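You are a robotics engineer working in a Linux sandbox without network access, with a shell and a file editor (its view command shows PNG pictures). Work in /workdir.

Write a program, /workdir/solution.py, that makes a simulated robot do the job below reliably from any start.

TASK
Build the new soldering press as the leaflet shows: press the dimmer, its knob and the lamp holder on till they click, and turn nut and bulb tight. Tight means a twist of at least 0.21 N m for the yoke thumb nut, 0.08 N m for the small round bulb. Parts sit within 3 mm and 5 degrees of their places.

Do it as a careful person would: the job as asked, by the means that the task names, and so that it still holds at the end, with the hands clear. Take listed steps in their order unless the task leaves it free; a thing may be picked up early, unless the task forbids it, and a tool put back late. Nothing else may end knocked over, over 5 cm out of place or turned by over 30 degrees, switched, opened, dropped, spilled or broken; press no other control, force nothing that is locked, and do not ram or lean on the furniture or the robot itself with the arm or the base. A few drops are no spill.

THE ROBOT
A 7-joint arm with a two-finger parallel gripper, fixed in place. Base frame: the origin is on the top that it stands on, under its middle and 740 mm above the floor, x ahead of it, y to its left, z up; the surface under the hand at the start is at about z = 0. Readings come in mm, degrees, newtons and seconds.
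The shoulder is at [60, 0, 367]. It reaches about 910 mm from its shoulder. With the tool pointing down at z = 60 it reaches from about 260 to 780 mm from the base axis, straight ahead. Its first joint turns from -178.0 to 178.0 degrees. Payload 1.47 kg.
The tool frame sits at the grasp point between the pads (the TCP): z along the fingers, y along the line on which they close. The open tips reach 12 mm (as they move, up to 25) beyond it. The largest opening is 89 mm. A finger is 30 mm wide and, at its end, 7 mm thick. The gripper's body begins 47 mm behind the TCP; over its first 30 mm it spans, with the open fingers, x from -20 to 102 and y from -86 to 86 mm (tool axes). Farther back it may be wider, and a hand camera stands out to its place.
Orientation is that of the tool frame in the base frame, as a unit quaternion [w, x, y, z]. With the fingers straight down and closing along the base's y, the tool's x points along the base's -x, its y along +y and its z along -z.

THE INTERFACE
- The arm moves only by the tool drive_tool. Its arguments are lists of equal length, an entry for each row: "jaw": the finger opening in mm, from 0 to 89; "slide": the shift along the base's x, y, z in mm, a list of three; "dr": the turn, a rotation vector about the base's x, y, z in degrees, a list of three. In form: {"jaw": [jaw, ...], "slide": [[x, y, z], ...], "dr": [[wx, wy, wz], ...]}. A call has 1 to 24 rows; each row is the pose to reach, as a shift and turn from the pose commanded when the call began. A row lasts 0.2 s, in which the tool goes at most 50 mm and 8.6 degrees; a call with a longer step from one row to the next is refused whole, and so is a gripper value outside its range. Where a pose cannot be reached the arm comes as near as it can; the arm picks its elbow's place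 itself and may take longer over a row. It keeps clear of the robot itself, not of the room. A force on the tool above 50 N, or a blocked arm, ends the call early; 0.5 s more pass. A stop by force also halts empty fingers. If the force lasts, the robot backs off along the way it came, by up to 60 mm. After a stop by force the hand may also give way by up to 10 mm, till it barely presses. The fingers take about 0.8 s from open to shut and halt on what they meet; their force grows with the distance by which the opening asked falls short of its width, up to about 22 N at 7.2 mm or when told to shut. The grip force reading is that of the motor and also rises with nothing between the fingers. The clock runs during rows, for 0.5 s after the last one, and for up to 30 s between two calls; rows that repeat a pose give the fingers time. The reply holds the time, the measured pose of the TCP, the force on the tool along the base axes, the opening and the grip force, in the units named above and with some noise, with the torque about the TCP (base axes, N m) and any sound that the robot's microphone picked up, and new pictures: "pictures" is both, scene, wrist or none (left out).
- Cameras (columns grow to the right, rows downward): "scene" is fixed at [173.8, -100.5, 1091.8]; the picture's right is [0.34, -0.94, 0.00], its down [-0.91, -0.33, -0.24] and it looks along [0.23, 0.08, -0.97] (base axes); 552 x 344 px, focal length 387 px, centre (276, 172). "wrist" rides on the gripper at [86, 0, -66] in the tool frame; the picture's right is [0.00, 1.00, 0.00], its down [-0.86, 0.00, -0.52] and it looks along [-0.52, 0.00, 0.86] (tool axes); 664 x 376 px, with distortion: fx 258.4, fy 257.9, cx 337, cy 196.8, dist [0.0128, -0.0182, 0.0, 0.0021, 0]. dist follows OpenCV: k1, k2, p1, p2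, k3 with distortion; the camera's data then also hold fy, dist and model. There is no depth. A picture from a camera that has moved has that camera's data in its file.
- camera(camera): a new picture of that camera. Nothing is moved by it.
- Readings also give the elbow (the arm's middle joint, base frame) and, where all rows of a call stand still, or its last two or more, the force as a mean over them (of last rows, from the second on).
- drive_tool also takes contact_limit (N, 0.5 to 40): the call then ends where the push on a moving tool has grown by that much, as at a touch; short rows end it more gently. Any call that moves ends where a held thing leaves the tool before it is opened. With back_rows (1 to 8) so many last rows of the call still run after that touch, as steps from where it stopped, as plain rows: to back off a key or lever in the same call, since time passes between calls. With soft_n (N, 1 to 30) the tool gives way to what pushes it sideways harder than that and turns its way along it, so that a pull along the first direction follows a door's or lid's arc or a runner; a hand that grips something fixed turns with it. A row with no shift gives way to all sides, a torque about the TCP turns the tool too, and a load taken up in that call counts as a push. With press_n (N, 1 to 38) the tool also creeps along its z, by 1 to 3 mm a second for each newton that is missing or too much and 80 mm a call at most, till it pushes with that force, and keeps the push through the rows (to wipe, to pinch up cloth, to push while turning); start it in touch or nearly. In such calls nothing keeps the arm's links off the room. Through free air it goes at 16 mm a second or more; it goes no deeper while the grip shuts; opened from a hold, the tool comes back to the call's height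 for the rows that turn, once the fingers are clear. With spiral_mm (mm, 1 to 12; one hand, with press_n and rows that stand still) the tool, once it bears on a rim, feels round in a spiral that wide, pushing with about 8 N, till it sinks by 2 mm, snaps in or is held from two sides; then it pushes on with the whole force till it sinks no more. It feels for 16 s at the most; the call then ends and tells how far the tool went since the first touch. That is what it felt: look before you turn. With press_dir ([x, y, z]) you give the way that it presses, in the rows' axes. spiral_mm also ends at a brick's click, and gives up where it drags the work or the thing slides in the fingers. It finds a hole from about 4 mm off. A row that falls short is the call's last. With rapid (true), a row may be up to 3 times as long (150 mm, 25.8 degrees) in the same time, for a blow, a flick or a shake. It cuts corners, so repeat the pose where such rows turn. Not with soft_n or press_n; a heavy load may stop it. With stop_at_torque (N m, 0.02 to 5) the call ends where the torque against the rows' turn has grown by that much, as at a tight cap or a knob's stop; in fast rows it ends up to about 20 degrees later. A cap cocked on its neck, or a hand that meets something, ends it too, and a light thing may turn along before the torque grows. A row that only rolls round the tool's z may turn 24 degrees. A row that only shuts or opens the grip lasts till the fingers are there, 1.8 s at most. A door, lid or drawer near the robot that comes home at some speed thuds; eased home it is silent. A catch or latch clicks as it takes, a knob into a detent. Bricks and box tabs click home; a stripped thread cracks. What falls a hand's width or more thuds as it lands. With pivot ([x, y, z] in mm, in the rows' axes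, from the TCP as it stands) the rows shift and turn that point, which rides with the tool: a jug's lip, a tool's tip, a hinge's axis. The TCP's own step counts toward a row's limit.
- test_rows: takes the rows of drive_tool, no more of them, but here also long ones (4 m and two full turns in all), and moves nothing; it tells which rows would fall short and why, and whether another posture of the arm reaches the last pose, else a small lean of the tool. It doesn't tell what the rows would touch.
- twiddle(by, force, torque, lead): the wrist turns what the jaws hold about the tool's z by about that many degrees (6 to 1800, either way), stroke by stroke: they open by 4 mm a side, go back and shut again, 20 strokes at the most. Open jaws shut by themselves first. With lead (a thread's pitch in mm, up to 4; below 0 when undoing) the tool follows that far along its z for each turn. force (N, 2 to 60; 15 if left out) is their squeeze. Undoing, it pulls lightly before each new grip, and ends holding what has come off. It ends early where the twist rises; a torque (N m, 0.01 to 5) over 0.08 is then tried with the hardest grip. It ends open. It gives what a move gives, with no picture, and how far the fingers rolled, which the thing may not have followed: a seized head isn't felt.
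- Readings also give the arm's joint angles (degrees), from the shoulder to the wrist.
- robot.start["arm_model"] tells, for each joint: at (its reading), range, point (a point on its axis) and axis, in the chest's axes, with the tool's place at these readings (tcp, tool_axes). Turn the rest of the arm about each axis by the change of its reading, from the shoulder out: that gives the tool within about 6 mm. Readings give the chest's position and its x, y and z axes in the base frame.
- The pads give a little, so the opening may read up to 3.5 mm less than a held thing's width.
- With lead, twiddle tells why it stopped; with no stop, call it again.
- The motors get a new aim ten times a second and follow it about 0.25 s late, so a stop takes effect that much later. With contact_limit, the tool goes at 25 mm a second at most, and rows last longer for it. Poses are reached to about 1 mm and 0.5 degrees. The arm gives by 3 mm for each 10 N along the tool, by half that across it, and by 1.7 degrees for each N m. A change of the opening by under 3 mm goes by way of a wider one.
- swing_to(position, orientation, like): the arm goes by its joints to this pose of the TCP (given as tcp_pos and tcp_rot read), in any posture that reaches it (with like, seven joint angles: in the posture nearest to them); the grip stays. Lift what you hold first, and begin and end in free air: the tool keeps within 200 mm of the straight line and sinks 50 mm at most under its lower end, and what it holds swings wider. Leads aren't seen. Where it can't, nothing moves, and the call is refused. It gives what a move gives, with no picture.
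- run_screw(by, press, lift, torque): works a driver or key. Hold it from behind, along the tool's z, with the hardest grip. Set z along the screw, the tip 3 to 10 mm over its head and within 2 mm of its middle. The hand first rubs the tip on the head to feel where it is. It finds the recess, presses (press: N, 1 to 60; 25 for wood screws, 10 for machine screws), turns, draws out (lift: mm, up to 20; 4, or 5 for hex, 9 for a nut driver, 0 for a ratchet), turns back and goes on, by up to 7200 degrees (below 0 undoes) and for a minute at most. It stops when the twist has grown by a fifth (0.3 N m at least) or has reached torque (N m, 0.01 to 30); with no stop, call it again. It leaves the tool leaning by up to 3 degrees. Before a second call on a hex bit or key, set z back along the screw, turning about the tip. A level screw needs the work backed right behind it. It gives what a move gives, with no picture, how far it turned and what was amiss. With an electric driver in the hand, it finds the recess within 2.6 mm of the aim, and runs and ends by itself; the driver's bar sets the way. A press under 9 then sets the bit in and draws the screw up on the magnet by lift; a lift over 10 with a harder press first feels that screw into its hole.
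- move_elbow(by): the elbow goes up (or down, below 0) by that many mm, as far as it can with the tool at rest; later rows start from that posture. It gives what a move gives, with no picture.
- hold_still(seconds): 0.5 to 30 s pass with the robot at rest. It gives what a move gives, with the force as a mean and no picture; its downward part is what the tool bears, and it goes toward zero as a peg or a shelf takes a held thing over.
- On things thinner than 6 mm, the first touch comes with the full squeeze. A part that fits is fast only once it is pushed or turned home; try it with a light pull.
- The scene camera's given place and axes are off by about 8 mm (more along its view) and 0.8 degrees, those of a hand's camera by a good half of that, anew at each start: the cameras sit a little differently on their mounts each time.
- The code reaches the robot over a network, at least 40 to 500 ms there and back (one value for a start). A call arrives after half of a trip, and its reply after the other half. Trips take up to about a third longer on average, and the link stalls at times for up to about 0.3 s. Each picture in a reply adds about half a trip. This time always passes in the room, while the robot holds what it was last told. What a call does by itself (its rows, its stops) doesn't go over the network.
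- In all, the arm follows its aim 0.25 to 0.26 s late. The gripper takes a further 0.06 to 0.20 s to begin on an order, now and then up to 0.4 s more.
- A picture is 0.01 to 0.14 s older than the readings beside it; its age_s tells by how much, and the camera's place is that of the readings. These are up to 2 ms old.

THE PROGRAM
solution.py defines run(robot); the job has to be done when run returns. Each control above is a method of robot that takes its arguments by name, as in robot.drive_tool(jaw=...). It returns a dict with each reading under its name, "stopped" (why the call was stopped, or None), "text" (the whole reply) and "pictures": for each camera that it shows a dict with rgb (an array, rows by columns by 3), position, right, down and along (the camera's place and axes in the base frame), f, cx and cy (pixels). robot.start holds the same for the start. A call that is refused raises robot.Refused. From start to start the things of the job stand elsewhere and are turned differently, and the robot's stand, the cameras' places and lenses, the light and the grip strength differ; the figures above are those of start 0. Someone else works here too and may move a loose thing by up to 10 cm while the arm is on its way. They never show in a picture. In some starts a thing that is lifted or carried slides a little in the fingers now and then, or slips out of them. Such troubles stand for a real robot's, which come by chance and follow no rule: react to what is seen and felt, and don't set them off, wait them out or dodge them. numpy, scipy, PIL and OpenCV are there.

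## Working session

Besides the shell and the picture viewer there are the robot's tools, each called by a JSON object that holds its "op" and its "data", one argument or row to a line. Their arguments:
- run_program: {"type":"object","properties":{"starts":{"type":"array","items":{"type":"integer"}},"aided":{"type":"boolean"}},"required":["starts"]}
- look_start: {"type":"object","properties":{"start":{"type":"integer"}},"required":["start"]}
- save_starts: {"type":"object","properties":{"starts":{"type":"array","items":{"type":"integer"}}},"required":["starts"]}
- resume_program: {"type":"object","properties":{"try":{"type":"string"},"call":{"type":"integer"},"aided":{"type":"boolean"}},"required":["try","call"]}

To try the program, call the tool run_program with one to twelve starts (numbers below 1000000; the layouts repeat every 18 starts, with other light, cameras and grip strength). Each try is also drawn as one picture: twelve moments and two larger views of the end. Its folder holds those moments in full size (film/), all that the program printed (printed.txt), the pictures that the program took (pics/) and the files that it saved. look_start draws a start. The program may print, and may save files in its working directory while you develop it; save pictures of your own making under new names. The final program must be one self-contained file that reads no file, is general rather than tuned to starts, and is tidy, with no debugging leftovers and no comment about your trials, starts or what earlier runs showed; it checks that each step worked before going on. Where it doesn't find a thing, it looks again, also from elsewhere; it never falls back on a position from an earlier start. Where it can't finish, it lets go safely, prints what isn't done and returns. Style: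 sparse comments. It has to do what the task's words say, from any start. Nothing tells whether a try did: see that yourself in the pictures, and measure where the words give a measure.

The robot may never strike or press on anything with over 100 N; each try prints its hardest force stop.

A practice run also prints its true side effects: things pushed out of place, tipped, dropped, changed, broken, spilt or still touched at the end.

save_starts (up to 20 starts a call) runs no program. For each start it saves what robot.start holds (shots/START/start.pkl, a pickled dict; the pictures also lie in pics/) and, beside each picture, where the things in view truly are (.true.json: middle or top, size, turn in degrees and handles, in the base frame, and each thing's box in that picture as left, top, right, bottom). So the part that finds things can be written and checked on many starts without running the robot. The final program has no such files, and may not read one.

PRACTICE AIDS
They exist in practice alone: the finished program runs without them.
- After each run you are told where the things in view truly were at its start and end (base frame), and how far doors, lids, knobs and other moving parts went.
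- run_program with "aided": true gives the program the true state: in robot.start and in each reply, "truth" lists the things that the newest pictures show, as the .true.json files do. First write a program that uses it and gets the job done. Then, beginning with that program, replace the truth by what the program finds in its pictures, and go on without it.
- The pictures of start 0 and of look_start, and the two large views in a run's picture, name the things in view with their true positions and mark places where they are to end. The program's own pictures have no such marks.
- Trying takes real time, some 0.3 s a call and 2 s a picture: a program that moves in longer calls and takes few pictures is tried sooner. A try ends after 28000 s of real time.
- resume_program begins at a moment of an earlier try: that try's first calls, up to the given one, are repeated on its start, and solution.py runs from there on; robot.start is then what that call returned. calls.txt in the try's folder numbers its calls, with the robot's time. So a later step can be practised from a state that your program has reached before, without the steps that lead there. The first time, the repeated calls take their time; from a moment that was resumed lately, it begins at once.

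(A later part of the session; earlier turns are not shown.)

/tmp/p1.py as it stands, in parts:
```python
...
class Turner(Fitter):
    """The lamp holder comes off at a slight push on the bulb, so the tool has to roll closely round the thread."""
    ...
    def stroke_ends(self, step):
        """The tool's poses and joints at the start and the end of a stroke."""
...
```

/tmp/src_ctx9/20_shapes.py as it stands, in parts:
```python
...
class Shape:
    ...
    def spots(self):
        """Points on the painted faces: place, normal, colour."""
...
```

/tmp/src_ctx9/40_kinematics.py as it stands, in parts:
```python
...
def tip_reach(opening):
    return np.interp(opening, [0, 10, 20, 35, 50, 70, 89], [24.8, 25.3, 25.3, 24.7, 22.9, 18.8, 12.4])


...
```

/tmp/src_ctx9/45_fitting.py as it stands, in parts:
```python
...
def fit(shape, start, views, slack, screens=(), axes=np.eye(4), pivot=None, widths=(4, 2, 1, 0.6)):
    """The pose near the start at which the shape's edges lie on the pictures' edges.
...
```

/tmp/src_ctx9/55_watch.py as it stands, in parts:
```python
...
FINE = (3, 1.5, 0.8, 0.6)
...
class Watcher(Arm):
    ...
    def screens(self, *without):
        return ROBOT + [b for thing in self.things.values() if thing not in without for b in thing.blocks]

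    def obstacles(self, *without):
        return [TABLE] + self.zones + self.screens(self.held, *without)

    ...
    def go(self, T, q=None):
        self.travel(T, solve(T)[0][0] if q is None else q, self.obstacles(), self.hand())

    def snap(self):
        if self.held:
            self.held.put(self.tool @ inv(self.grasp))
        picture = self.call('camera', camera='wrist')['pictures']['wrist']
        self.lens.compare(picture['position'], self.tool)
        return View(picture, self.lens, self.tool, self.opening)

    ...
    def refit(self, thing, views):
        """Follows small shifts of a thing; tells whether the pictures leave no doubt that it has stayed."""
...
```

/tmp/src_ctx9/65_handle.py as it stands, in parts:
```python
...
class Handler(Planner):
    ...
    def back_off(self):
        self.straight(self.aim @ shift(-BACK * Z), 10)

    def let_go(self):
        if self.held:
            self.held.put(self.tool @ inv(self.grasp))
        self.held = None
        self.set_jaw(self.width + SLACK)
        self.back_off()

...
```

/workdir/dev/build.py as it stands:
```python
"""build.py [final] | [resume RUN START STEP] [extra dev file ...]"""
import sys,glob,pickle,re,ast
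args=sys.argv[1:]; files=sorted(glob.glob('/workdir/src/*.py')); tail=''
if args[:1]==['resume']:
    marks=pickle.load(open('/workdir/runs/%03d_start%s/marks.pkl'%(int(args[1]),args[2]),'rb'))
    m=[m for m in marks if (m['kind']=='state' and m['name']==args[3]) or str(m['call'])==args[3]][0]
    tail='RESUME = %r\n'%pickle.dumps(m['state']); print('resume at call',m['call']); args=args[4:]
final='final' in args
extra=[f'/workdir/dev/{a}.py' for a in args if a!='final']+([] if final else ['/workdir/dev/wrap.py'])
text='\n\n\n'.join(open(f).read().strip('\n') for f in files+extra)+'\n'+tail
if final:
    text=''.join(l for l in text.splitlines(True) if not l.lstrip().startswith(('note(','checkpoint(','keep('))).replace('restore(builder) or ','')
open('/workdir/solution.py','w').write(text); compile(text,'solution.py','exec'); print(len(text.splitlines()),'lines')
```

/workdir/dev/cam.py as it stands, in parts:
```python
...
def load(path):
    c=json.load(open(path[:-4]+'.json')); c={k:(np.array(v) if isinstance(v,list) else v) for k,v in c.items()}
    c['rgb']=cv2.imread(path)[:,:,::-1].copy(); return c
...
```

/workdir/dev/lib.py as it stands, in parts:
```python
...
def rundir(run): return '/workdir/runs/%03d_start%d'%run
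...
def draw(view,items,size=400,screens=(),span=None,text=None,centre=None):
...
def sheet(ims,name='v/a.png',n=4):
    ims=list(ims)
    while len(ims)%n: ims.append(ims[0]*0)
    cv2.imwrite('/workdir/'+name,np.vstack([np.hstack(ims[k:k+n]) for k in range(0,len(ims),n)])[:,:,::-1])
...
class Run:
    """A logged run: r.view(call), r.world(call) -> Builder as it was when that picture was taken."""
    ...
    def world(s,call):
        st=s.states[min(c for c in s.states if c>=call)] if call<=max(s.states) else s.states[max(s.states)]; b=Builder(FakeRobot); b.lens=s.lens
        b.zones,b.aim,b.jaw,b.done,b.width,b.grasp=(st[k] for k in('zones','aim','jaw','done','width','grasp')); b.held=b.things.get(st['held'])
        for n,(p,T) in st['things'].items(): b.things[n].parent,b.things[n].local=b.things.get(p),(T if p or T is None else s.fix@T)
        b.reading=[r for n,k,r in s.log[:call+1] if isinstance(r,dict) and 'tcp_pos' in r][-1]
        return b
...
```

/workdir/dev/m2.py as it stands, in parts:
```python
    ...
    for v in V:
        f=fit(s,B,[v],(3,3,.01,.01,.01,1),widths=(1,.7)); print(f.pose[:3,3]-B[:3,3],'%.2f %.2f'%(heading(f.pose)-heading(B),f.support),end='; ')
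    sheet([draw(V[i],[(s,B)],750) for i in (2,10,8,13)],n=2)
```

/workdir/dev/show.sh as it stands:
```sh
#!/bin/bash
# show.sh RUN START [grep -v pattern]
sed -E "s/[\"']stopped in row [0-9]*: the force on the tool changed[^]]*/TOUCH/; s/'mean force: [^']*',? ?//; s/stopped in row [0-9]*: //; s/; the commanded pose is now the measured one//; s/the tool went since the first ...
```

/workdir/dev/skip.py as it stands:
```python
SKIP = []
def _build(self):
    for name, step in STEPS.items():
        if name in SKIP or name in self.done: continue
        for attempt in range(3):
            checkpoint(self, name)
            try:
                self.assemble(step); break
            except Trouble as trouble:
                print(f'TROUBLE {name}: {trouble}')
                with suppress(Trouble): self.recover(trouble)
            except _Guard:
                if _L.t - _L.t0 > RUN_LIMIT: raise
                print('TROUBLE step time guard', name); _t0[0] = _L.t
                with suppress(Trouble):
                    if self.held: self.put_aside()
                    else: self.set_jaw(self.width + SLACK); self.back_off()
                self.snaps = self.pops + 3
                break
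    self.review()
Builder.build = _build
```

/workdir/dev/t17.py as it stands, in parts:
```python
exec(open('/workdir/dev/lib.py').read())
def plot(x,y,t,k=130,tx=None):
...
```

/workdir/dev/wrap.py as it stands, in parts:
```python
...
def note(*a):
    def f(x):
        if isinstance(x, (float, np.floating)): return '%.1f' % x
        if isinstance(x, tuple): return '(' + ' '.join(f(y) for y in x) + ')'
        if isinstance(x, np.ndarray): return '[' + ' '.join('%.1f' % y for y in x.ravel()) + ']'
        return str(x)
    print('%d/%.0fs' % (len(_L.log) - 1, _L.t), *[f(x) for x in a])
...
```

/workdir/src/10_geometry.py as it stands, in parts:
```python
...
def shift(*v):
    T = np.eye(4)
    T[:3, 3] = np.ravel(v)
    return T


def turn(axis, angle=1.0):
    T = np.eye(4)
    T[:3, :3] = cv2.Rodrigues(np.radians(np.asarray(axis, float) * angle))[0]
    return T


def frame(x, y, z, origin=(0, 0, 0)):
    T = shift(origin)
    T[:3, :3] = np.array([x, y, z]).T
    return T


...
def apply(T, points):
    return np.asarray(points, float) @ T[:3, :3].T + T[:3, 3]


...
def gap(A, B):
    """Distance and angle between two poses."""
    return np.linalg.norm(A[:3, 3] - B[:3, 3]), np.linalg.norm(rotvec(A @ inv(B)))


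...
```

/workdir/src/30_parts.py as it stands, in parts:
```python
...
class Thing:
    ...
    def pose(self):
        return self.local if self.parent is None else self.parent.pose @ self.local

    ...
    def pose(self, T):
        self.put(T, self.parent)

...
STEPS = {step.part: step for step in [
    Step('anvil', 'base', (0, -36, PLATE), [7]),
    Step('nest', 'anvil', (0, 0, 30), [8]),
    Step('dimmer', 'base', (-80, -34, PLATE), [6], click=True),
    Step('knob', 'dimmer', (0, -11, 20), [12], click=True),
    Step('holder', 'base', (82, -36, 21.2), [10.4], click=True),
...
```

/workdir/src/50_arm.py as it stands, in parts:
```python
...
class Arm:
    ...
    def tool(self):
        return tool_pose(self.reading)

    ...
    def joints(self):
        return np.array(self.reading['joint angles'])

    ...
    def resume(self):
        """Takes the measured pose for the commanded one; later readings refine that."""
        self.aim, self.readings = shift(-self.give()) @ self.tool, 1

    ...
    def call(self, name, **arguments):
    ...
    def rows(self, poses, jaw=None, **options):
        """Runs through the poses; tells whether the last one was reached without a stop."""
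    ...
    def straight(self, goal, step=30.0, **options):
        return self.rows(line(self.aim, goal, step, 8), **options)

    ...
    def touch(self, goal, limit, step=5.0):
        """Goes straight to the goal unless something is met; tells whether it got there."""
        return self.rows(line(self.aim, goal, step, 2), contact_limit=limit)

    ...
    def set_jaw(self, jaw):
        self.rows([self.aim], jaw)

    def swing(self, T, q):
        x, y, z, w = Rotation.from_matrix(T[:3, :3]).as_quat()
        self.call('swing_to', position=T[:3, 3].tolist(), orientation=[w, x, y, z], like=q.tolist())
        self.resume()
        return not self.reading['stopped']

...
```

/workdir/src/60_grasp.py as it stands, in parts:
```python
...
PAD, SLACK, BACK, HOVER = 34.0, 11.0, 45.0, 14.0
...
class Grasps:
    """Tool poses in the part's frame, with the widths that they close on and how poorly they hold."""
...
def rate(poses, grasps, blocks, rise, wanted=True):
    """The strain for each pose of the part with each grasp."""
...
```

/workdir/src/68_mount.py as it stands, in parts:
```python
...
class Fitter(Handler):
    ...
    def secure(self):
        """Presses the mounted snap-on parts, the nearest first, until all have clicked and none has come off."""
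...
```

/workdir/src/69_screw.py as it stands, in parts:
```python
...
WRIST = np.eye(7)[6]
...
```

```bash
cd /workdir; cat > /tmp/t5.py <<'E'
import pickle,numpy as np
np.set_printoptions(precision=1,suppress=True,linewidth=200,sign=' ',floatmode='fixed')
log=pickle.load(open('/workdir/runs/024_start6/log.pkl','rb'))
for i in list(range(420,449))+list(range(484,492)):
    n,kw,r=log[i]
    if n=='hold_still': continue
    print(i,n[:5],np.array(kw.get('position',[])),'->',np.array(r['tcp_pos']),np.array(r['joint angles']),r['opening'],r['grasp_force'],r.get('heard',''),r['t'])
E
python /tmp/t5.py
```

```text
420 swing [ 184.1 -426.8  109.5] -> [ 184.4 -426.6  109.1] [-73.3  19.0  -0.4 134.4   0.2  26.5   1.6] 55.7 0.1  578.7
421 drive [] -> [ 184.2 -426.7  109.2] [-73.4  19.0  -0.4 134.4   0.3  26.5   1.5] 44.5 5.2  580.1
422 swing [ 184.2 -426.7  108.7] -> [ 184.3 -426.8  108.5] [-71.1  19.1  -2.5 134.3   1.6  26.5  69.3] 44.5 5.4  582.1
425 drive [] -> [ 184.3 -426.8  108.4] [-71.1  19.1  -2.5 134.3   1.5  26.4  69.3] 55.7 0.1  585.2
426 swing [ 184.1 -426.8  109.5] -> [ 184.3 -426.6  109.0] [-73.9  19.0   0.1 134.4  -0.1  26.4   1.9] 55.7 0.1  587.3
427 drive [] -> [ 184.1 -426.6  109.0] [-73.9  18.9   0.1 134.4  -0.1  26.4   2.0] 44.4 5.2  588.9
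428 swing [ 184.2 -426.7  108.7] -> [ 184.2 -426.7  108.3] [-69.8  19.1  -3.7 134.4   2.3  26.4  69.0] 44.4 5.3  590.9
431 drive [] -> [ 184.2 -426.7  108.2] [-69.8  19.1  -3.7 134.4   2.3  26.4  68.9] 55.5 0.1  594.0
432 swing [ 184.1 -426.8  109.5] -> [ 183.9 -426.8  109.1] [-74.4  19.0   0.6 134.2  -0.7  26.9   2.7] 55.5 0.1  596.1
433 drive [] -> [ 184.2 -426.8  109.2] [-74.3  19.0   0.6 134.2  -0.7  26.9   2.8] 44.5 5.6  597.6
434 swing [ 184.2 -426.7  108.7] -> [ 184.4 -426.6  108.5] [-71.5  19.2  -2.1 134.0   1.4  27.0  69.2] 44.9 5.7  599.7
442 drive [] -> [ 184.1 -426.8  108.4] [-71.5  19.2  -2.2 134.0   1.5  27.0  69.6] 55.6 0.2  608.2
443 swing [ 184.1 -426.8  109.5] -> [ 184.2 -427.4  109.3] [-72.7  19.1  -1.0 134.1   0.2  26.9   2.1] 55.6 0.1  610.3
444 drive [] -> [ 184.2 -427.4  109.4] [-72.7  19.1  -1.0 134.1   0.2  26.9   2.2] 45.1 5.5  611.9
445 drive [] -> [ 184.3 -427.4  109.4] [-72.7  19.0  -1.0 134.1   0.2  26.9   2.2] 45.1 7.7  613.0
446 swing [ 184.2 -426.7  108.7] -> [ 183.8 -427.5  109.2] [-69.8  19.1  -3.8 134.1   2.5  26.8  68.8] 45.1 8.6 pop 615.1
484 swing [ 183.2 -426.2  109.9] -> [ 183.0 -426.2  109.6] [-73.5  18.8  -0.4 134.5   0.4  26.6   1.3] 56.0 0.0  671.2
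485 swing [ 183.2 -426.2  109.2] -> [ 183.4 -426.1  109.1] [-71.3  18.9  -2.4 134.5   1.6  26.6  69.0] 56.0 0.0  673.3
486 swing [ 183.1 -426.2  109.6] -> [ 183.1 -426.3  109.1] [-73.6  18.9  -0.2 134.5   0.3  26.5   2.4] 56.0 0.0  675.4
487 swing [ 183.1 -426.2  109.6] -> [ 183.0 -426.3  109.0] [-73.6  18.9  -0.3 134.5   0.3  26.5   2.5] 56.0 0.1  676.1
488 drive [] -> [ 183.1 -426.3  109.0] [-73.6  18.9  -0.2 134.5   0.3  26.5   2.5] 45.9 0.3  677.5
489 drive [] -> [ 183.5 -426.2  109.1] [-73.7  18.9  -0.2 134.5   0.4  26.5   2.4] 44.8 1.3  679.1
490 drive [] -> [ 183.0 -426.3  109.5] [-73.4  18.9  -0.4 134.3   0.1  26.9   2.8] 44.6 2.7 pop 680.8
491 drive [] -> [ 183.0 -426.3  109.5] [-73.4  18.9  -0.4 134.3   0.1  26.9   2.8] 55.9 0.1  681.8
```

```bash
cd /workdir; cat > /tmp/t6.py <<'E'
exec(open('/workdir/dev/lib.py').read())
import re
np.set_printoptions(precision=2,suppress=True,linewidth=200,sign=' ',floatmode='fixed')
ims=[]
for st in (8,6,9,1,4,15):
    r=Run(24,st); print('--',st)
    L=open(rundir((24,st))+'/notes.txt').read().split('===== bulb',1)[1].split('===== left rod')[0].splitlines()
    calls=sorted(r.views)
    for j,l in enumerate(L):
        if ' axis ' not in l: continue
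        c=int(l.split('/')[0]); c0=calls[calls.index(c)-1]; b=r.world(c); H=b.parts['holder']
        seat=b.seat(STEPS['holder'])
        P=[]
        for k in (c0,c):
            v=r.views[k]
            f=fit(H.shape,seat,[v],(2,2,0.05,0.05,0.05,0.05),b.screens(H),widths=FINE)
            g=fit(b.base.shape,b.base.pose,[v],(2,2,0.05,0.05,0.05,0.5),b.screens(b.base),pivot=seat[:3,3],widths=FINE)
            P.append((f.pose[:2,3],f.support,(g.pose@STEPS['holder'].seat)[:2,3],g.support))
            if len(ims)<12 and st in (6,9): ims.append(draw(v,[(H.shape,f.pose)],330,b.screens(H),text='%d %d %.2f'%(st,k,f.support)))
        used=[kw['position'] for n,kw,rep in r.log[c:c+12] if n=='swing_to'][-1]
        nxt=[x for x in L[j+1:]]; n=0
        for x in nxt:
            if 'pop' in x or ' axis ' in x: break
            n+='turned' in x
        print(c,'holder',(P[0][0]+P[1][0])/2,'half diff',(P[0][0]-P[1][0])/2,'%.2f %.2f'%(P[0][1],P[1][1]),'| base',(P[0][2]+P[1][2])/2,(P[0][2]-P[1][2])/2,'| used~',np.array(used[:2]),'z %.1f'%(H.pose[2,3]-seat[2,3]),'strokes',n,x.split()[-1])
sheet(ims)
E
python /tmp/t6.py
```

```text
-- 8
254 holder [ 233.40  273.37] half diff [-0.22  0.56] 0.50 0.51 | base [ 233.55  273.45] [ 0.06  0.24] | used~ [ 233.64  273.30] z 0.7 strokes 7 drive_tool
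340 holder [ 233.57  273.11] half diff [-0.21  0.57] 0.57 0.55 | base [ 233.60  273.11] [ 0.18  0.14] | used~ [ 233.74  272.93] z 0.4 strokes 3 swing_to
404 holder [ 233.59  273.16] half diff [-0.11  0.40] 0.50 0.47 | base [ 233.65  273.32] [ 0.11  0.24] | used~ [ 234.10  272.67] z 0.7 strokes 0 swing_to
454 holder [ 233.63  273.25] half diff [-0.25  0.55] 0.53 0.44 | base [ 233.67  273.40] [ 0.00  0.22] | used~ [ 234.13  272.73] z 0.8 strokes 0 swing_to
500 holder [ 233.61  273.06] half diff [-0.21  0.57] 0.55 0.44 | base [ 233.44  273.35] [ 0.14  0.16] | used~ [ 234.15  272.73] z 0.6 strokes 0 swing_to
548 holder [ 233.77  272.85] half diff [-0.14  0.65] 0.50 0.44 | base [ 233.59  273.00] [ 0.20  0.24] | used~ [ 233.80  272.85] z 0.8 strokes 0 569/897s
-- 6
315 holder [ 183.87 -427.12] half diff [-0.30 -0.10] 0.53 0.47 | base [ 183.93 -427.40] [ 0.07 -0.26] | used~ [ 184.53 -427.20] z 1.0 strokes 0 swing_to
361 holder [ 184.07 -426.89] half diff [-0.43  0.30] 0.48 0.48 | base [ 183.97 -427.07] [-0.00  0.28] | used~ [ 184.22 -426.86] z 0.2 strokes 10 swing_to
471 holder [ 184.12 -425.78] half diff [-1.79  0.26] 0.27 0.29 | base [ 183.91 -426.61] [-0.20 -0.06] | used~ [ 183.24 -426.34] z 0.6 strokes 0 drive_tool
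511 holder [ 184.81 -426.83] half diff [ 0.89  0.13] 0.31 0.33 | base [ 183.89 -426.90] [-0.02  0.10] | used~ [ 183.56 -426.44] z -0.0 strokes 0 swing_to
549 holder [ 183.51 -426.28] half diff [-0.69  0.19] 0.29 0.36 | base [ 184.07 -426.93] [-0.03 -0.44] | used~ [ 184.26 -426.65] z 0.2 strokes 0 swing_to
585 holder [ 185.03 -426.67] half diff [ 0.83  0.47] 0.29 0.34 | base [ 184.03 -426.94] [-0.05  0.38] | used~ [ 184.55 -426.58] z 0.2 strokes 0 swing_to
634 holder [ 184.06 -426.75] half diff [ 0.15  0.21] 0.41 0.40 | base [ 183.98 -426.87] [ 0.20  0.23] | used~ [ 184.24 -426.94] z 0.2 strokes 0 swing_to
-- 9
304 holder [ 538.00 -207.01] half diff [ 0.16  0.19] 0.52 0.50 | base [ 537.71 -207.02] [ 0.02  0.04] | used~ [ 537.26 -207.68] z 0.8 strokes 0 swing_to
343 holder [ 538.00 -207.02] half diff [-0.16 -0.14] 0.50 0.56 | base [ 537.71 -207.03] [-0.09  0.02] | used~ [ 538.51 -206.57] z 0.6 strokes 0 swing_to
391 holder [ 537.96 -206.96] half diff [-0.35 -0.16] 0.55 0.55 | base [ 537.63 -206.98] [-0.25 -0.06] | used~ [ 538.48 -206.42] z 1.1 strokes 0 swing_to
439 holder [ 537.97 -207.17] half diff [-0.18 -0.07] 0.61 0.58 | base [ 537.61 -207.15] [-0.02  0.01] | used~ [ 538.48 -206.68] z 0.9 strokes 4 drive_tool
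516 holder [ 537.92 -207.09] half diff [-0.24 -0.35] 0.62 0.63 | base [ 537.62 -207.11] [-0.14 -0.18] | used~ [ 537.98 -207.02] z 1.2 strokes 0 swing_to
569 holder [ 537.88 -206.94] half diff [ 0.23  0.29] 0.62 0.59 | base [ 537.64 -206.88] [ 0.09  0.15] | used~ [ 537.99 -206.87] z 1.2 strokes 4 swing_to
-- 1
266 holder [ 429.01   98.04] half diff [-0.10 -0.03] 0.49 0.46 | base [ 429.11   98.29] [ 0.08 -0.16] | used~ [ 429.09   97.57] z 0.9 strokes 1 drive_tool
318 holder [ 429.11   98.24] half diff [ 0.18 -0.01] 0.51 0.51 | base [ 429.19   98.35] [-0.01 -0.04] | used~ [ 429.13   98.42] z 0.6 strokes 7 drive_tool
397 holder [ 428.96   98.46] half diff [-0.05  0.61] 0.48 0.56 | base [ 429.02   98.45] [-0.24  0.05] | used~ [ 429.06   98.58] z 0.6 strokes 2 swing_to
447 holder [ 429.23   98.17] half diff [ 0.14  1.32] 0.41 0.42 | base [ 429.33   98.34] [ 0.01  0.21] | used~ [ 429.24   98.60] z 0.4 strokes 0 swing_to
492 holder [ 429.04   98.21] half diff [ 0.08  1.29] 0.38 0.45 | base [ 429.24   98.31] [-0.03  0.20] | used~ [ 428.92   98.46] z 0.7 strokes 0 swing_to
533 holder [ 428.81   98.79] half diff [-0.07  0.86] 0.41 0.45 | base [ 428.96   98.37] [-0.14  0.22] | used~ [ 428.83   98.67] z 0.6 strokes 0 drive_tool
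582 holder [ 428.97   98.20] half diff [-0.05 -0.21] 0.57 0.41 | base [ 429.07   98.41] [ 0.09 -0.20] | used~ [ 429.05   98.15] z 1.0 strokes 0 swing_to
-- 4
341 holder [ 183.69 -476.79] half diff [ 0.24 -0.11] 0.54 0.51 | base [ 183.65 -476.75] [ 0.13 -0.04] | used~ [ 185.09 -476.90] z 0.8 strokes 0 swing_to
388 holder [ 183.74 -476.84] half diff [-0.33 -0.04] 0.53 0.50 | base [ 183.64 -476.85] [-0.30 -0.10] | used~ [ 184.53 -476.85] z 1.9 strokes 0 drive_tool
-- 15
309 holder [ 373.32 -233.87] half diff [-0.54 -0.56] 0.44 0.50 | base [ 373.34 -233.99] [-0.14 -0.01] | used~ [ 373.27 -233.93] z 0.7 strokes 0 drive_tool
351 holder [ 373.12 -233.94] half diff [-0.44 -0.53] 0.43 0.53 | base [ 373.09 -234.05] [-0.08 -0.08] | used~ [ 372.83 -234.47] z 0.6 strokes 0 swing_to
```

```bash
cd /workdir; for s in 15 1 9; do echo "-- $s"; bash dev/show.sh 24 $s "XXX" 130 | awk '/===== bulb/{p=1} /===== left rod/{p=0} p' | grep -E "start|jaw 4[0-3]|turned|pop|axis|felt|seated" | sed -E 's/ \[[^]]*\]( \[[^]]*\])$/\1/; s/\/[0-9]*s//' | head -$((s==15?12:52)) | tr '\n' ';' | sed -E 's/;([0-9]+ +(start|axis))/\n\1/g; s/  +/ /g'; echo; done
```

```text
-- 15
300 seated? bulb score 0.89 support 0.58 n 162 [0.4 0.4 8.2] tilt 0.4
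309 axis 0.55 67 [-0.5 -1.2 -3.0] 0.61 63 [1.8 1.1 -3.0]
324 start [0.3 -0.4 0.2];327 HEARD pop in drive_tool;327 jaw 43.3 44.7 2.5 side -0.50 [-0.5 -0.0 0.4]
351 axis 0.55 61 [-0.3 -1.9 -6.0] 0.62 61 [2.6 1.5 -2.9]
366 start [0.2 -0.3 0.4];369 jaw 43.3 44.4 12.6 side -0.21 [-0.2 0.1 0.3];371 HEARD pop in swing_to;380 seated? nest score 0.80 support 0.39 n 529 [0.6 0.0 0.9] tilt 0.6;380 seated? knob score 1.04 support 0.62 n 186 [0.5 -0.2 0.8] tilt 0.8;380 seated? holder score 0.21 support 0.18 n 328 [-0.2 0.3 -1.7] tilt 1.6;
-- 1
257 seated? bulb score 0.92 support 0.62 n 162 [0.3 -0.7 7.8] tilt 1.0
266 axis 0.54 64 [-0.0 1.4 -3.0] 0.46 62 [0.7 -2.3 -6.0]
278 start [0.3 -0.1 0.3];281 jaw 43.3 44.4 0.4 side 0.65 [0.5 0.4 0.2];282 jaw 42.0 44.0 7.4 side 0.51 [0.5 0.2 0.1];287 turned twist 0.018 7.7 side -2.55 [-0.3 -0.0 0.3];287 felt [-0.4 0.2 0.0]
293 start [0.2 -0.1 0.2];294 HEARD pop in drive_tool;294 jaw 42.0 43.9 3.4 side 0.29 [0.1 0.3 0.4]
318 axis 0.53 75 [0.6 -0.9 -3.0] 0.58 64 [0.1 1.5 -2.9]
327 start [-0.2 -0.5 -0.0];330 jaw 43.3 44.5 1.5 side 0.09 [-0.1 0.2 0.2];333 turned twist -0.020 1.7 side -0.05 [-0.1 -0.4 -0.0]
335 start [0.5 -0.1 -0.0];336 jaw 43.3 44.3 3.1 side -0.61 [-0.4 -0.4 0.3];339 turned twist -0.025 2.5 side -0.11 [-0.1 -0.1 0.1]
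341 start [0.3 0.0 0.1];342 jaw 43.3 44.9 2.6 side -0.26 [-0.2 -0.1 0.2];345 turned twist -0.030 2.6 side -0.14 [-0.1 -0.3 0.3]
347 start [0.4 0.0 -0.0];348 jaw 43.3 44.2 2.5 side -0.62 [-0.5 -0.4 0.3];351 turned twist -0.030 2.2 side -0.22 [-0.1 -0.2 0.1]
353 start [0.4 -0.1 -0.0];354 jaw 43.3 44.4 2.2 side -0.22 [-0.1 -0.2 0.2];357 turned twist 0.005 2.1 side 0.03 [-0.1 -0.4 0.1]
359 start [0.5 0.0 0.2];360 jaw 43.3 44.7 2.7 side -0.60 [-0.4 -0.5 0.3];363 turned twist 0.000 2.4 side -0.24 [-0.1 -0.1 0.1]
365 start [0.2 -0.3 0.1];366 jaw 43.3 44.3 2.6 side -0.28 [-0.2 -0.2 0.0];369 turned twist 0.005 2.6 side 0.25 [-0.0 0.0 0.1]
371 start [1.0 0.1 0.3];372 HEARD pop in drive_tool;372 jaw 43.3 44.7 2.3 side -0.06 [-0.2 0.1 0.2]
397 axis 0.48 102 [0.1 1.0 -0.0] 0.55 101 [0.3 -0.8 0.0]
406 start [0.5 -0.3 -0.3];409 jaw 43.3 44.3 1.3 side -0.27 [-0.2 -0.1 0.2];410 jaw 42.0 44.3 7.3 side -0.26 [-0.2 -0.2 0.3];413 turned twist -0.025 7.1 side 0.19 [-0.0 -0.3 -0.3]
415 start [0.2 -0.0 -0.3];416 jaw 42.0 44.7 7.8 side -0.17 [-0.1 -0.2 0.5];419 turned twist -0.025 6.8 side 0.10 [0.1 -0.2 -0.1]
421 start [0.3 -0.0 0.0];422 jaw 42.0 44.7 6.0 side -0.90 [-0.6 -0.6 0.6];423 HEARD pop in swing_to;425 turned twist -0.010 5.5 side 0.07 [0.2 -0.1 0.6]
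447 axis 0.41 103 [0.2 1.1 -0.0] 0.47 80 [-0.1 -0.8 -3.0]
460 start [0.1 0.1 -0.0];463 jaw 43.3 44.6 2.1 side -0.92 [-0.8 -0.5 0.2];464 HEARD pop in swing_to;470 turned twist 0.017 2.5 side -0.13 [0.5 0.1 0.3];
-- 9
296 seated? bulb score 1.18 support 0.72 n 145 [0.1 0.1 8.0] tilt 0.9
304 axis 0.58 66 [-0.9 -1.3 -2.9] 0.51 99 [-0.5 -1.0 0.0]
314 start [-0.0 -0.1 0.1];317 jaw 43.3 44.6 2.1 side -1.25 [0.5 1.1 0.4];318 HEARD pop in swing_to;320 turned twist -0.005 2.2 side 0.36 [-0.1 -0.1 0.2]
343 axis 0.56 64 [0.9 1.1 -3.0] 0.56 101 [0.5 0.8 0.0]
363 start [-0.0 -0.5 0.2];366 jaw 43.3 44.0 1.4 side 0.32 [-0.2 -0.2 0.3];367 jaw 42.0 44.3 6.4 side 0.93 [-0.4 -0.8 0.4];368 HEARD pop in swing_to;371 turned twist 0.007 6.7 side 0.14 [0.6 -0.1 0.4]
391 axis 0.58 66 [-0.1 1.9 -3.0] 0.56 103 [0.2 1.9 0.0]
411 start [-0.4 -0.2 -0.3];414 jaw 43.3 44.3 2.1 side 0.36 [-0.2 -0.3 0.3];415 HEARD pop in swing_to;417 turned twist -0.010 2.4 side -0.01 [-0.2 0.6 0.2]
439 axis 0.62 64 [0.9 1.6 -3.0] 0.60 101 [0.7 1.3 0.0]
453 start [-0.1 -0.3 0.3];456 jaw 43.3 44.8 2.5 side 0.08 [-0.1 -0.0 0.2];459 turned twist -0.025 2.6 side 0.44 [-0.3 -0.5 0.3]
461 start [-0.0 -0.4 -0.1];462 jaw 43.3 44.7 2.3 side 0.33 [-0.3 -0.2 0.1];465 turned twist 0.015 2.4 side 0.73 [-0.1 -0.9 0.4]
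467 start [0.1 -0.1 0.5];468 jaw 43.3 44.5 1.6 side 0.40 [-0.3 -0.3 0.2];471 turned twist -0.035 2.2 side 2.64 [-0.0 -0.5 0.3];471 felt [-0.2 0.0 0.0]
489 start [-0.1 -0.4 0.2];490 jaw 43.3 44.2 2.1 side -0.12 [0.3 -0.0 -0.1];493 turned twist 0.020 2.5 side -0.11 [-0.1 -0.5 0.4]
495 start [0.0 -0.1 0.4];496 HEARD pop in drive_tool;496 jaw 43.3 44.3 2.6 side 0.45 [-0.2 -0.4 0.6]
516 axis 0.64 66 [-0.1 1.9 -3.0] 0.63 76 [-0.9 1.4 -2.9]
536 start [-0.0 -0.4 -0.1];539 jaw 43.3 44.4 1.9 side 0.25 [-0.0 -0.3 0.2];540 HEARD pop in swing_to;542 turned twist -0.005 1.8 side -0.12 [0.3 0.3 0.4];559 press 3 [1.7 1.6 2.0] snaps 9 pops 6
569 axis 0.65 101 [0.1 2.4 0.0] 0.59 96 [-1.0 1.2 0.0]
589 start [0.5 0.1 0.5];592 jaw 43.3 44.6 1.9 side 0.40 [-0.4 -0.2 0.2];595 turned twist -0.020 3.2 side 0.17 [0.2 -0.4 0.5]
597 start [-0.2 -0.4 0.3];598 jaw 43.3 44.8 2.8 side -0.21 [0.2 0.1 0.2];601 turned twist -0.035 2.3 side -0.25 [0.4 0.1 0.5]
603 start [-0.1 0.0 0.6];604 jaw 43.3 44.8 2.2 side 0.17 [-0.0 -0.2 -0.1];607 turned twist 0.000 2.2 side -0.13 [0.1 -0.2 -0.0]
609 start [-0.0 0.3 -0.0];610 jaw 43.3 44.3 2.1 side -0.20 [-0.2 0.4 0.1];
```

```bash
cd /workdir
cat > dev/exp5.py <<'E'
SKIP = ['anvil', 'nest', 'left spacer', 'right spacer', 'left spring', 'right spring', 'carriage', 'guard', 'iron']
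def _axis(self, step, T, q, free):
    pairs = [(a, a + 180) for a in free if a + 180 in free]; spots = []
    for angle in sorted(pairs[len(pairs) // 2], key=lambda a: abs(a - self.joints[6])):
        self.go(shift(BACK * Z) @ T @ turn(Z, angle), q + angle * WRIST)
        self.refit(self.base, [self.snap()])
        spots.append(apply(self.base.pose, STEPS['holder' if step.part == 'bulb' else 'nut'].seat[:3, 3]))
    return np.mean(spots, 0)
Turner.thread_axis = _axis
def _tr(self):
    r = self.call('camera', camera='scene')
    return [(t['name'][-6:], t['centre'], t['yaw']) for t in r.get('truth') or [] if t['name'][-4:] in ('bulb', 'lder', ' nut')]
def _turn(self, tag, angle, rate, P, tq):
    j = self.joints[6]; z = self.tool[2, 3]; n = int(abs(angle) / rate)
    opt = dict(press_n=P, press_dir=[0, 0, -1]) if P else {}
    self.rows([self.aim @ turn(Z, angle * (i + 1) / n) for i in range(n)], stop_at_torque=tq, **opt)
    note(tag, 'P', P, 'tq %.2f' % tq, 'turned', self.joints[6] - j, 'dz', self.tool[2, 3] - z, 'F', self.force, 'M %.2f' % self.reading['ft_torque'][2], 'grip', self.reading['grasp_force'], 'STOPPED' if self.reading['stopped'] else '')
    return bool(self.reading['stopped'])
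def _tighten(self, step):
    self.width = self.parts[step.part].grips[0][1]
    self.set_jaw(self.width + SLACK)
    step.thread = step.thread._replace(stroke=150)
    ends = self.stroke_ends(step); A = ends[0]; span = ends[1][1][6] - A[1][6]
    self.go(shift(BACK * Z) @ A[0], A[1]); self.touch(A[0], 4)
    def again():
        self.set_jaw(self.width + SLACK); self.swing(*A); note('truth', _tr(self))
    if step.part == 'bulb':
        for k, P in enumerate((3, 6, 6, 10, 10, 10, 14)):
            self.swing(*A); self.set_jaw(0)
            self.rows([self.aim] * 4, press_n=P, press_dir=[0, 0, -1])
            stopped = _turn(self, 'run', span, 8, P, 0.1)
            again()
            if stopped and k > 2: break
        for P in (8, 12, 16, 20):
            self.set_jaw(0); self.rows([self.aim] * 4, press_n=P, press_dir=[0, 0, -1])
            for tq in (0.07, 0.1, 0.13, 0.17):
                if not _turn(self, 'ladder', 24, 2, P, tq): break
                _turn(self, '   ease', -1, 1, P, 1)
            again()
    else:
        for k in range(3):
            r = self.call('twiddle', by=1800, force=15, torque=0.26, lead=1.25); self.resume(); self.jaw = self.opening
            note('twiddle', r['text'].split('chest axes')[1].split('\n', 1)[-1].replace('\n', ' | '), self.tool[:3, 3] - A[0][:3, 3], self.joints[6], _tr(self))
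            if r['stopped']: break
        again(); 
        for tq in (0.15, 0.22, 0.28, 0.34, 0.42, 0.5):
            self.set_jaw(0)
            if not _turn(self, 'ladder', 40, 2, 0, tq): break
            again()
        again()
    self.back_off(); self.secure()
    return True
Turner.tighten = _tighten
_hover = Fitter.hover
Fitter.hover = lambda self, step: (_hover(self, step), (5, 7.5))[step.part == 'knob']
_press = Fitter.press
def _tips(self, snaps):
    if self.held is not self.parts['knob']: return _press(self, snaps)
    part = self.held; self.let_go(); self.set_jaw(0)
    G = frame(Y, X, -Z, (18 + tip_reach(0)) * Z); poses = self.seat(STEPS['knob']) @ part.spins
    costs = rate(poses, Grasps([G], [0], [0]), self.obstacles(part), 10)[:, 0] + np.array([gap(P @ G, self.tool)[1] for P in poses]) / 90
    T = poses[costs.argmin()] @ G
    self.go(shift(25 * Z) @ T); self.straight(shift(8 * Z) @ T); self.touch(shift(-3 * Z) @ T, 2, 1.3)
    note('tips at', self.tool[:3, 3] - T[:3, 3], self.force)
    for force in (3, 5, 7, 9, 12):
        if self.snaps > snaps: break
        self.rows([shift(0.15 * self.force * (1, 1, 0)) @ self.aim] * 7, press_n=force, press_dir=[0, 0, -1])
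        note('press', force, self.force, self.tool[:3, 3] - T[:3, 3], 'snaps', self.snaps, 'pops', self.pops)
    self.back_off(); self.set_jaw(40)
Fitter.press = _tips
E
sed -i 's/^SKIP = \[\]$/SKIP = globals().get("SKIP", [])/' dev/skip.py; python dev/build.py exp5 skip
```

```text
2246 lines
```

{"op": "run_program", "data": {
  "starts": [0,7,8,16],
  "aided": true
}}

```text
start 0: the program ran to its end; ended at 838 s after 468 calls; force stops 0; side effects: none; picture: runs/025_start0/film.png
truly, at the start (base frame, mm): pegged anvil middle [452.0, -175.0, 19.0], turned -51.0 degrees; plug nest middle [540.0, -206.0, 6.0], turned 63.0 degrees; guide rod middle [284.0, 242.0, 103.0], turned -47.0 degrees; nylon spacer middle [193.0, 156.0, 43.0], turned -47.0 degrees; return spring middle [237.0, 197.0, 50.0], turned -47.0 degrees; guide rod middle [322.0, 201.0, 103.0], turned -47.0 degrees; nylon spacer middle [231.0, 115.0, 43.0], turned -47.0 degrees; return spring middle [275.0, 156.0, 50.0], turned -47.0 degrees; pine carriage middle [487.0, 119.0, 17.0], turned -34.0 degrees; top yoke middle [598.0, 5.0, 6.0], turned -6.0 degrees; heat guard middle [530.0, -129.0, 16.0], turned -160.0 degrees; press iron middle [357.0, 273.0, 138.0], turned -47.0 degrees; yoke thumb nut middle [341.0, -141.0, 8.0], turned -97.0 degrees; dimmer unit middle [441.0, -282.0, 16.0], turned 96.0 degrees; heat knob middle [396.0, 178.0, 9.0], turned -141.0 degrees; plug-in lamp holder middle [535.0, -265.0, 21.0], turned -106.0 degrees
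truly, at the end (base frame, mm): pegged anvil middle [452.0, -175.0, 19.0], turned -51.0 degrees; plug nest middle [540.0, -206.0, 6.0], turned 63.0 degrees; guide rod middle [379.0, 21.0, 119.0], turned 15.0 degrees; nylon spacer middle [193.0, 156.0, 43.0], turned -47.0 degrees; return spring middle [236.0, 197.0, 50.0], turned -47.0 degrees; guide rod middle [437.0, -39.0, 119.0], turned -60.0 degrees; nylon spacer middle [231.0, 115.0, 43.0], turned -47.0 degrees; return spring middle [275.0, 156.0, 50.0], turned -47.0 degrees; pine carriage middle [487.0, 119.0, 17.0], turned -34.0 degrees; top yoke middle [424.0, 8.0, 206.0], turned -48.0 degrees; heat guard middle [530.0, -129.0, 16.0], turned -160.0 degrees; press iron middle [357.0, 273.0, 138.0], turned -47.0 degrees; yoke thumb nut middle [440.0, 23.0, 220.0], turned -163.0 degrees; dimmer unit middle [319.0, 15.0, 36.0], turned -45.0 degrees; heat knob middle [311.0, 7.0, 49.0], turned -164.0 degrees; plug-in lamp holder middle [433.0, -101.0, 43.0], turned 83.0 degrees
wall 648 cpu 76 calls 469

Not done: anvil, nest, left spacer, right spacer, left spring, right spring, carriage, guard, iron

start 7: the program ran to its end; ended at 1010 s after 529 calls; force stops 0; side effects: none; picture: runs/025_start7/film.png
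truly, at the start (base frame, mm): pegged anvil middle [599.0, 78.0, 19.0], turned 145.0 degrees; plug nest middle [293.0, 167.0, 6.0], turned -110.0 degrees; guide rod middle [713.0, 379.0, 103.0], turned -141.0 degrees; nylon spacer middle [635.0, 477.0, 43.0], turned -141.0 degrees; return spring middle [672.0, 430.0, 50.0], turned -141.0 degrees; guide rod middle [669.0, 344.0, 103.0], turned -141.0 degrees; nylon spacer middle [591.0, 442.0, 43.0], turned -141.0 degrees; return spring middle [629.0, 395.0, 50.0], turned -141.0 degrees; pine carriage middle [666.0, 156.0, 17.0], turned -139.0 degrees; top yoke middle [372.0, 338.0, 6.0], turned 23.0 degrees; heat guard middle [209.0, 188.0, 16.0], turned 102.0 degrees; press iron middle [738.0, 303.0, 138.0], turned -141.0 degrees; yoke thumb nut middle [341.0, 75.0, 8.0], turned -148.0 degrees; dimmer unit middle [453.0, 11.0, 16.0], turned -100.0 degrees; heat knob middle [544.0, -18.0, 9.0], turned -79.0 degrees; plug-in lamp holder middle [526.0, 49.0, 21.0], turned 131.0 degrees
truly, at the end (base frame, mm): pegged anvil middle [599.0, 78.0, 19.0], turned 145.0 degrees; plug nest middle [293.0, 167.0, 6.0], turned -110.0 degrees; guide rod middle [552.0, 223.0, 119.0], turned 136.0 degrees; nylon spacer middle [635.0, 477.0, 43.0], turned -141.0 degrees; return spring middle [672.0, 430.0, 50.0], turned -141.0 degrees; guide rod middle [492.0, 164.0, 119.0], turned 164.0 degrees; nylon spacer middle [591.0, 442.0, 43.0], turned -141.0 degrees; return spring middle [629.0, 395.0, 50.0], turned -141.0 degrees; pine carriage middle [666.0, 156.0, 17.0], turned -139.0 degrees; top yoke middle [539.0, 178.0, 206.0], turned -137.0 degrees; heat guard middle [209.0, 188.0, 16.0], turned 102.0 degrees; press iron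 middle [738.0, 303.0, 138.0], turned -141.0 degrees; yoke thumb nut middle [553.0, 161.0, 220.0], turned 132.0 degrees; dimmer unit middle [545.0, 282.0, 36.0], turned -135.0 degrees; heat knob middle [538.0, 290.0, 49.0], turned 178.0 degrees; plug-in lamp holder middle [429.0, 169.0, 43.0], turned 158.0 degrees
wall 721 cpu 78 calls 530

Not done: anvil, nest, left spacer, right spacer, left spring, right spring, carriage, guard, iron

start 8: the program ran to its end; ended at 898 s after 507 calls; force stops 0; side effects: none; picture: runs/025_start8/film.png
truly, at the start (base frame, mm): pegged anvil middle [58.0, 343.0, 19.0], turned -24.0 degrees; plug nest middle [137.0, 430.0, 6.0], turned -57.0 degrees; guide rod middle [381.0, 634.0, 103.0], turned -99.0 degrees; nylon spacer middle [257.0, 654.0, 43.0], turned -99.0 degrees; return spring middle [317.0, 644.0, 50.0], turned -99.0 degrees; guide rod middle [372.0, 579.0, 103.0], turned -99.0 degrees; nylon spacer middle [249.0, 598.0, 43.0], turned -99.0 degrees; return spring middle [308.0, 589.0, 50.0], turned -99.0 degrees; pine carriage middle [462.0, 443.0, 17.0], turned -86.0 degrees; top yoke middle [419.0, 306.0, 6.0], turned -100.0 degrees; heat guard middle [132.0, 260.0, 16.0], turned 4.0 degrees; press iron middle [451.0, 595.0, 138.0], turned -99.0 degrees; yoke thumb nut middle [349.0, 190.0, 8.0], turned -38.0 degrees; dimmer unit middle [480.0, 193.0, 16.0], turned -139.0 degrees; heat knob middle [167.0, 162.0, 9.0], turned 93.0 degrees; plug-in lamp holder middle [433.0, 28.0, 21.0], turned -161.0 degrees
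truly, at the end (base frame, mm): pegged anvil middle [58.0, 343.0, 19.0], turned -24.0 degrees; plug nest middle [137.0, 430.0, 6.0], turned -57.0 degrees; guide rod middle [283.0, 398.0, 119.0], turned 120.0 degrees; nylon spacer middle [257.0, 654.0, 43.0], turned -99.0 degrees; return spring middle [317.0, 644.0, 50.0], turned -99.0 degrees; guide rod middle [282.0, 314.0, 119.0], turned -78.0 degrees; nylon spacer middle [249.0, 598.0, 43.0], turned -99.0 degrees; return spring middle [308.0, 589.0, 50.0], turned -99.0 degrees; pine carriage middle [462.0, 443.0, 17.0], turned -86.0 degrees; top yoke middle [306.0, 356.0, 206.0], turned -93.0 degrees; heat guard middle [132.0, 260.0, 16.0], turned 4.0 degrees; press iron middle [451.0, 595.0, 138.0], turned -99.0 degrees; yoke thumb nut middle [327.0, 355.0, 220.0], turned -62.0 degrees; dimmer unit middle [236.0, 435.0, 36.0], turned -90.0 degrees; heat knob middle [225.0, 435.0, 49.0], turned -159.0 degrees; plug-in lamp holder middle [234.0, 273.0, 43.0], turned -165.0 degrees
wall 673 cpu 71 calls 508

Not done: anvil, nest, left spacer, right spacer, left spring, right spring, carriage, guard, iron

start 16: the program ran to its end; ended at 855 s after 503 calls; force stops 0; side effects: none; picture: runs/025_start16/film.png
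truly, at the start (base frame, mm): pegged anvil middle [372.0, -73.0, 19.0], turned 12.0 degrees; plug nest middle [462.0, -464.0, 6.0], turned -108.0 degrees; guide rod middle [742.0, -264.0, 103.0], turned -179.0 degrees; nylon spacer middle [738.0, -139.0, 43.0], turned -179.0 degrees; return spring middle [740.0, -199.0, 50.0], turned -179.0 degrees; guide rod middle [686.0, -265.0, 103.0], turned -179.0 degrees; nylon spacer middle [683.0, -140.0, 43.0], turned -179.0 degrees; return spring middle [684.0, -200.0, 50.0], turned -179.0 degrees; pine carriage middle [568.0, -430.0, 17.0], turned 85.0 degrees; top yoke middle [380.0, -431.0, 6.0], turned -87.0 degrees; heat guard middle [271.0, -51.0, 16.0], turned 60.0 degrees; press iron middle [716.0, -340.0, 138.0], turned -179.0 degrees; yoke thumb nut middle [298.0, -467.0, 8.0], turned 69.0 degrees; dimmer unit middle [129.0, -549.0, 16.0], turned -19.0 degrees; heat knob middle [281.0, -382.0, 9.0], turned 105.0 degrees; plug-in lamp holder middle [134.0, -399.0, 21.0], turned 49.0 degrees
truly, at the end (base frame, mm): pegged anvil middle [372.0, -73.0, 19.0], turned 12.0 degrees; plug nest middle [462.0, -464.0, 6.0], turned -108.0 degrees; guide rod middle [497.0, -282.0, 119.0], turned -74.0 degrees; nylon spacer middle [738.0, -139.0, 43.0], turned -179.0 degrees; return spring middle [740.0, -199.0, 50.0], turned -179.0 degrees; guide rod middle [413.0, -281.0, 119.0], turned 166.0 degrees; nylon spacer middle [683.0, -140.0, 43.0], turned -179.0 degrees; return spring middle [684.0, -200.0, 50.0], turned -179.0 degrees; pine carriage middle [568.0, -430.0, 17.0], turned 85.0 degrees; top yoke middle [456.0, -305.0, 206.0], turned 178.0 degrees; heat guard middle [271.0, -51.0, 16.0], turned 60.0 degrees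; press iron middle [716.0, -340.0, 138.0], turned -179.0 degrees; yoke thumb nut middle [455.0, -327.0, 220.0], turned -68.0 degrees; dimmer unit middle [535.0, -235.0, 36.0], turned -180.0 degrees; heat knob middle [535.0, -224.0, 49.0], turned 91.0 degrees; plug-in lamp holder middle [373.0, -234.0, 43.0], turned 74.0 degrees
wall 645 cpu 73 calls 504

Not done: anvil, nest, left spacer, right spacer, left spring, right spring, carriage, guard, iron
```

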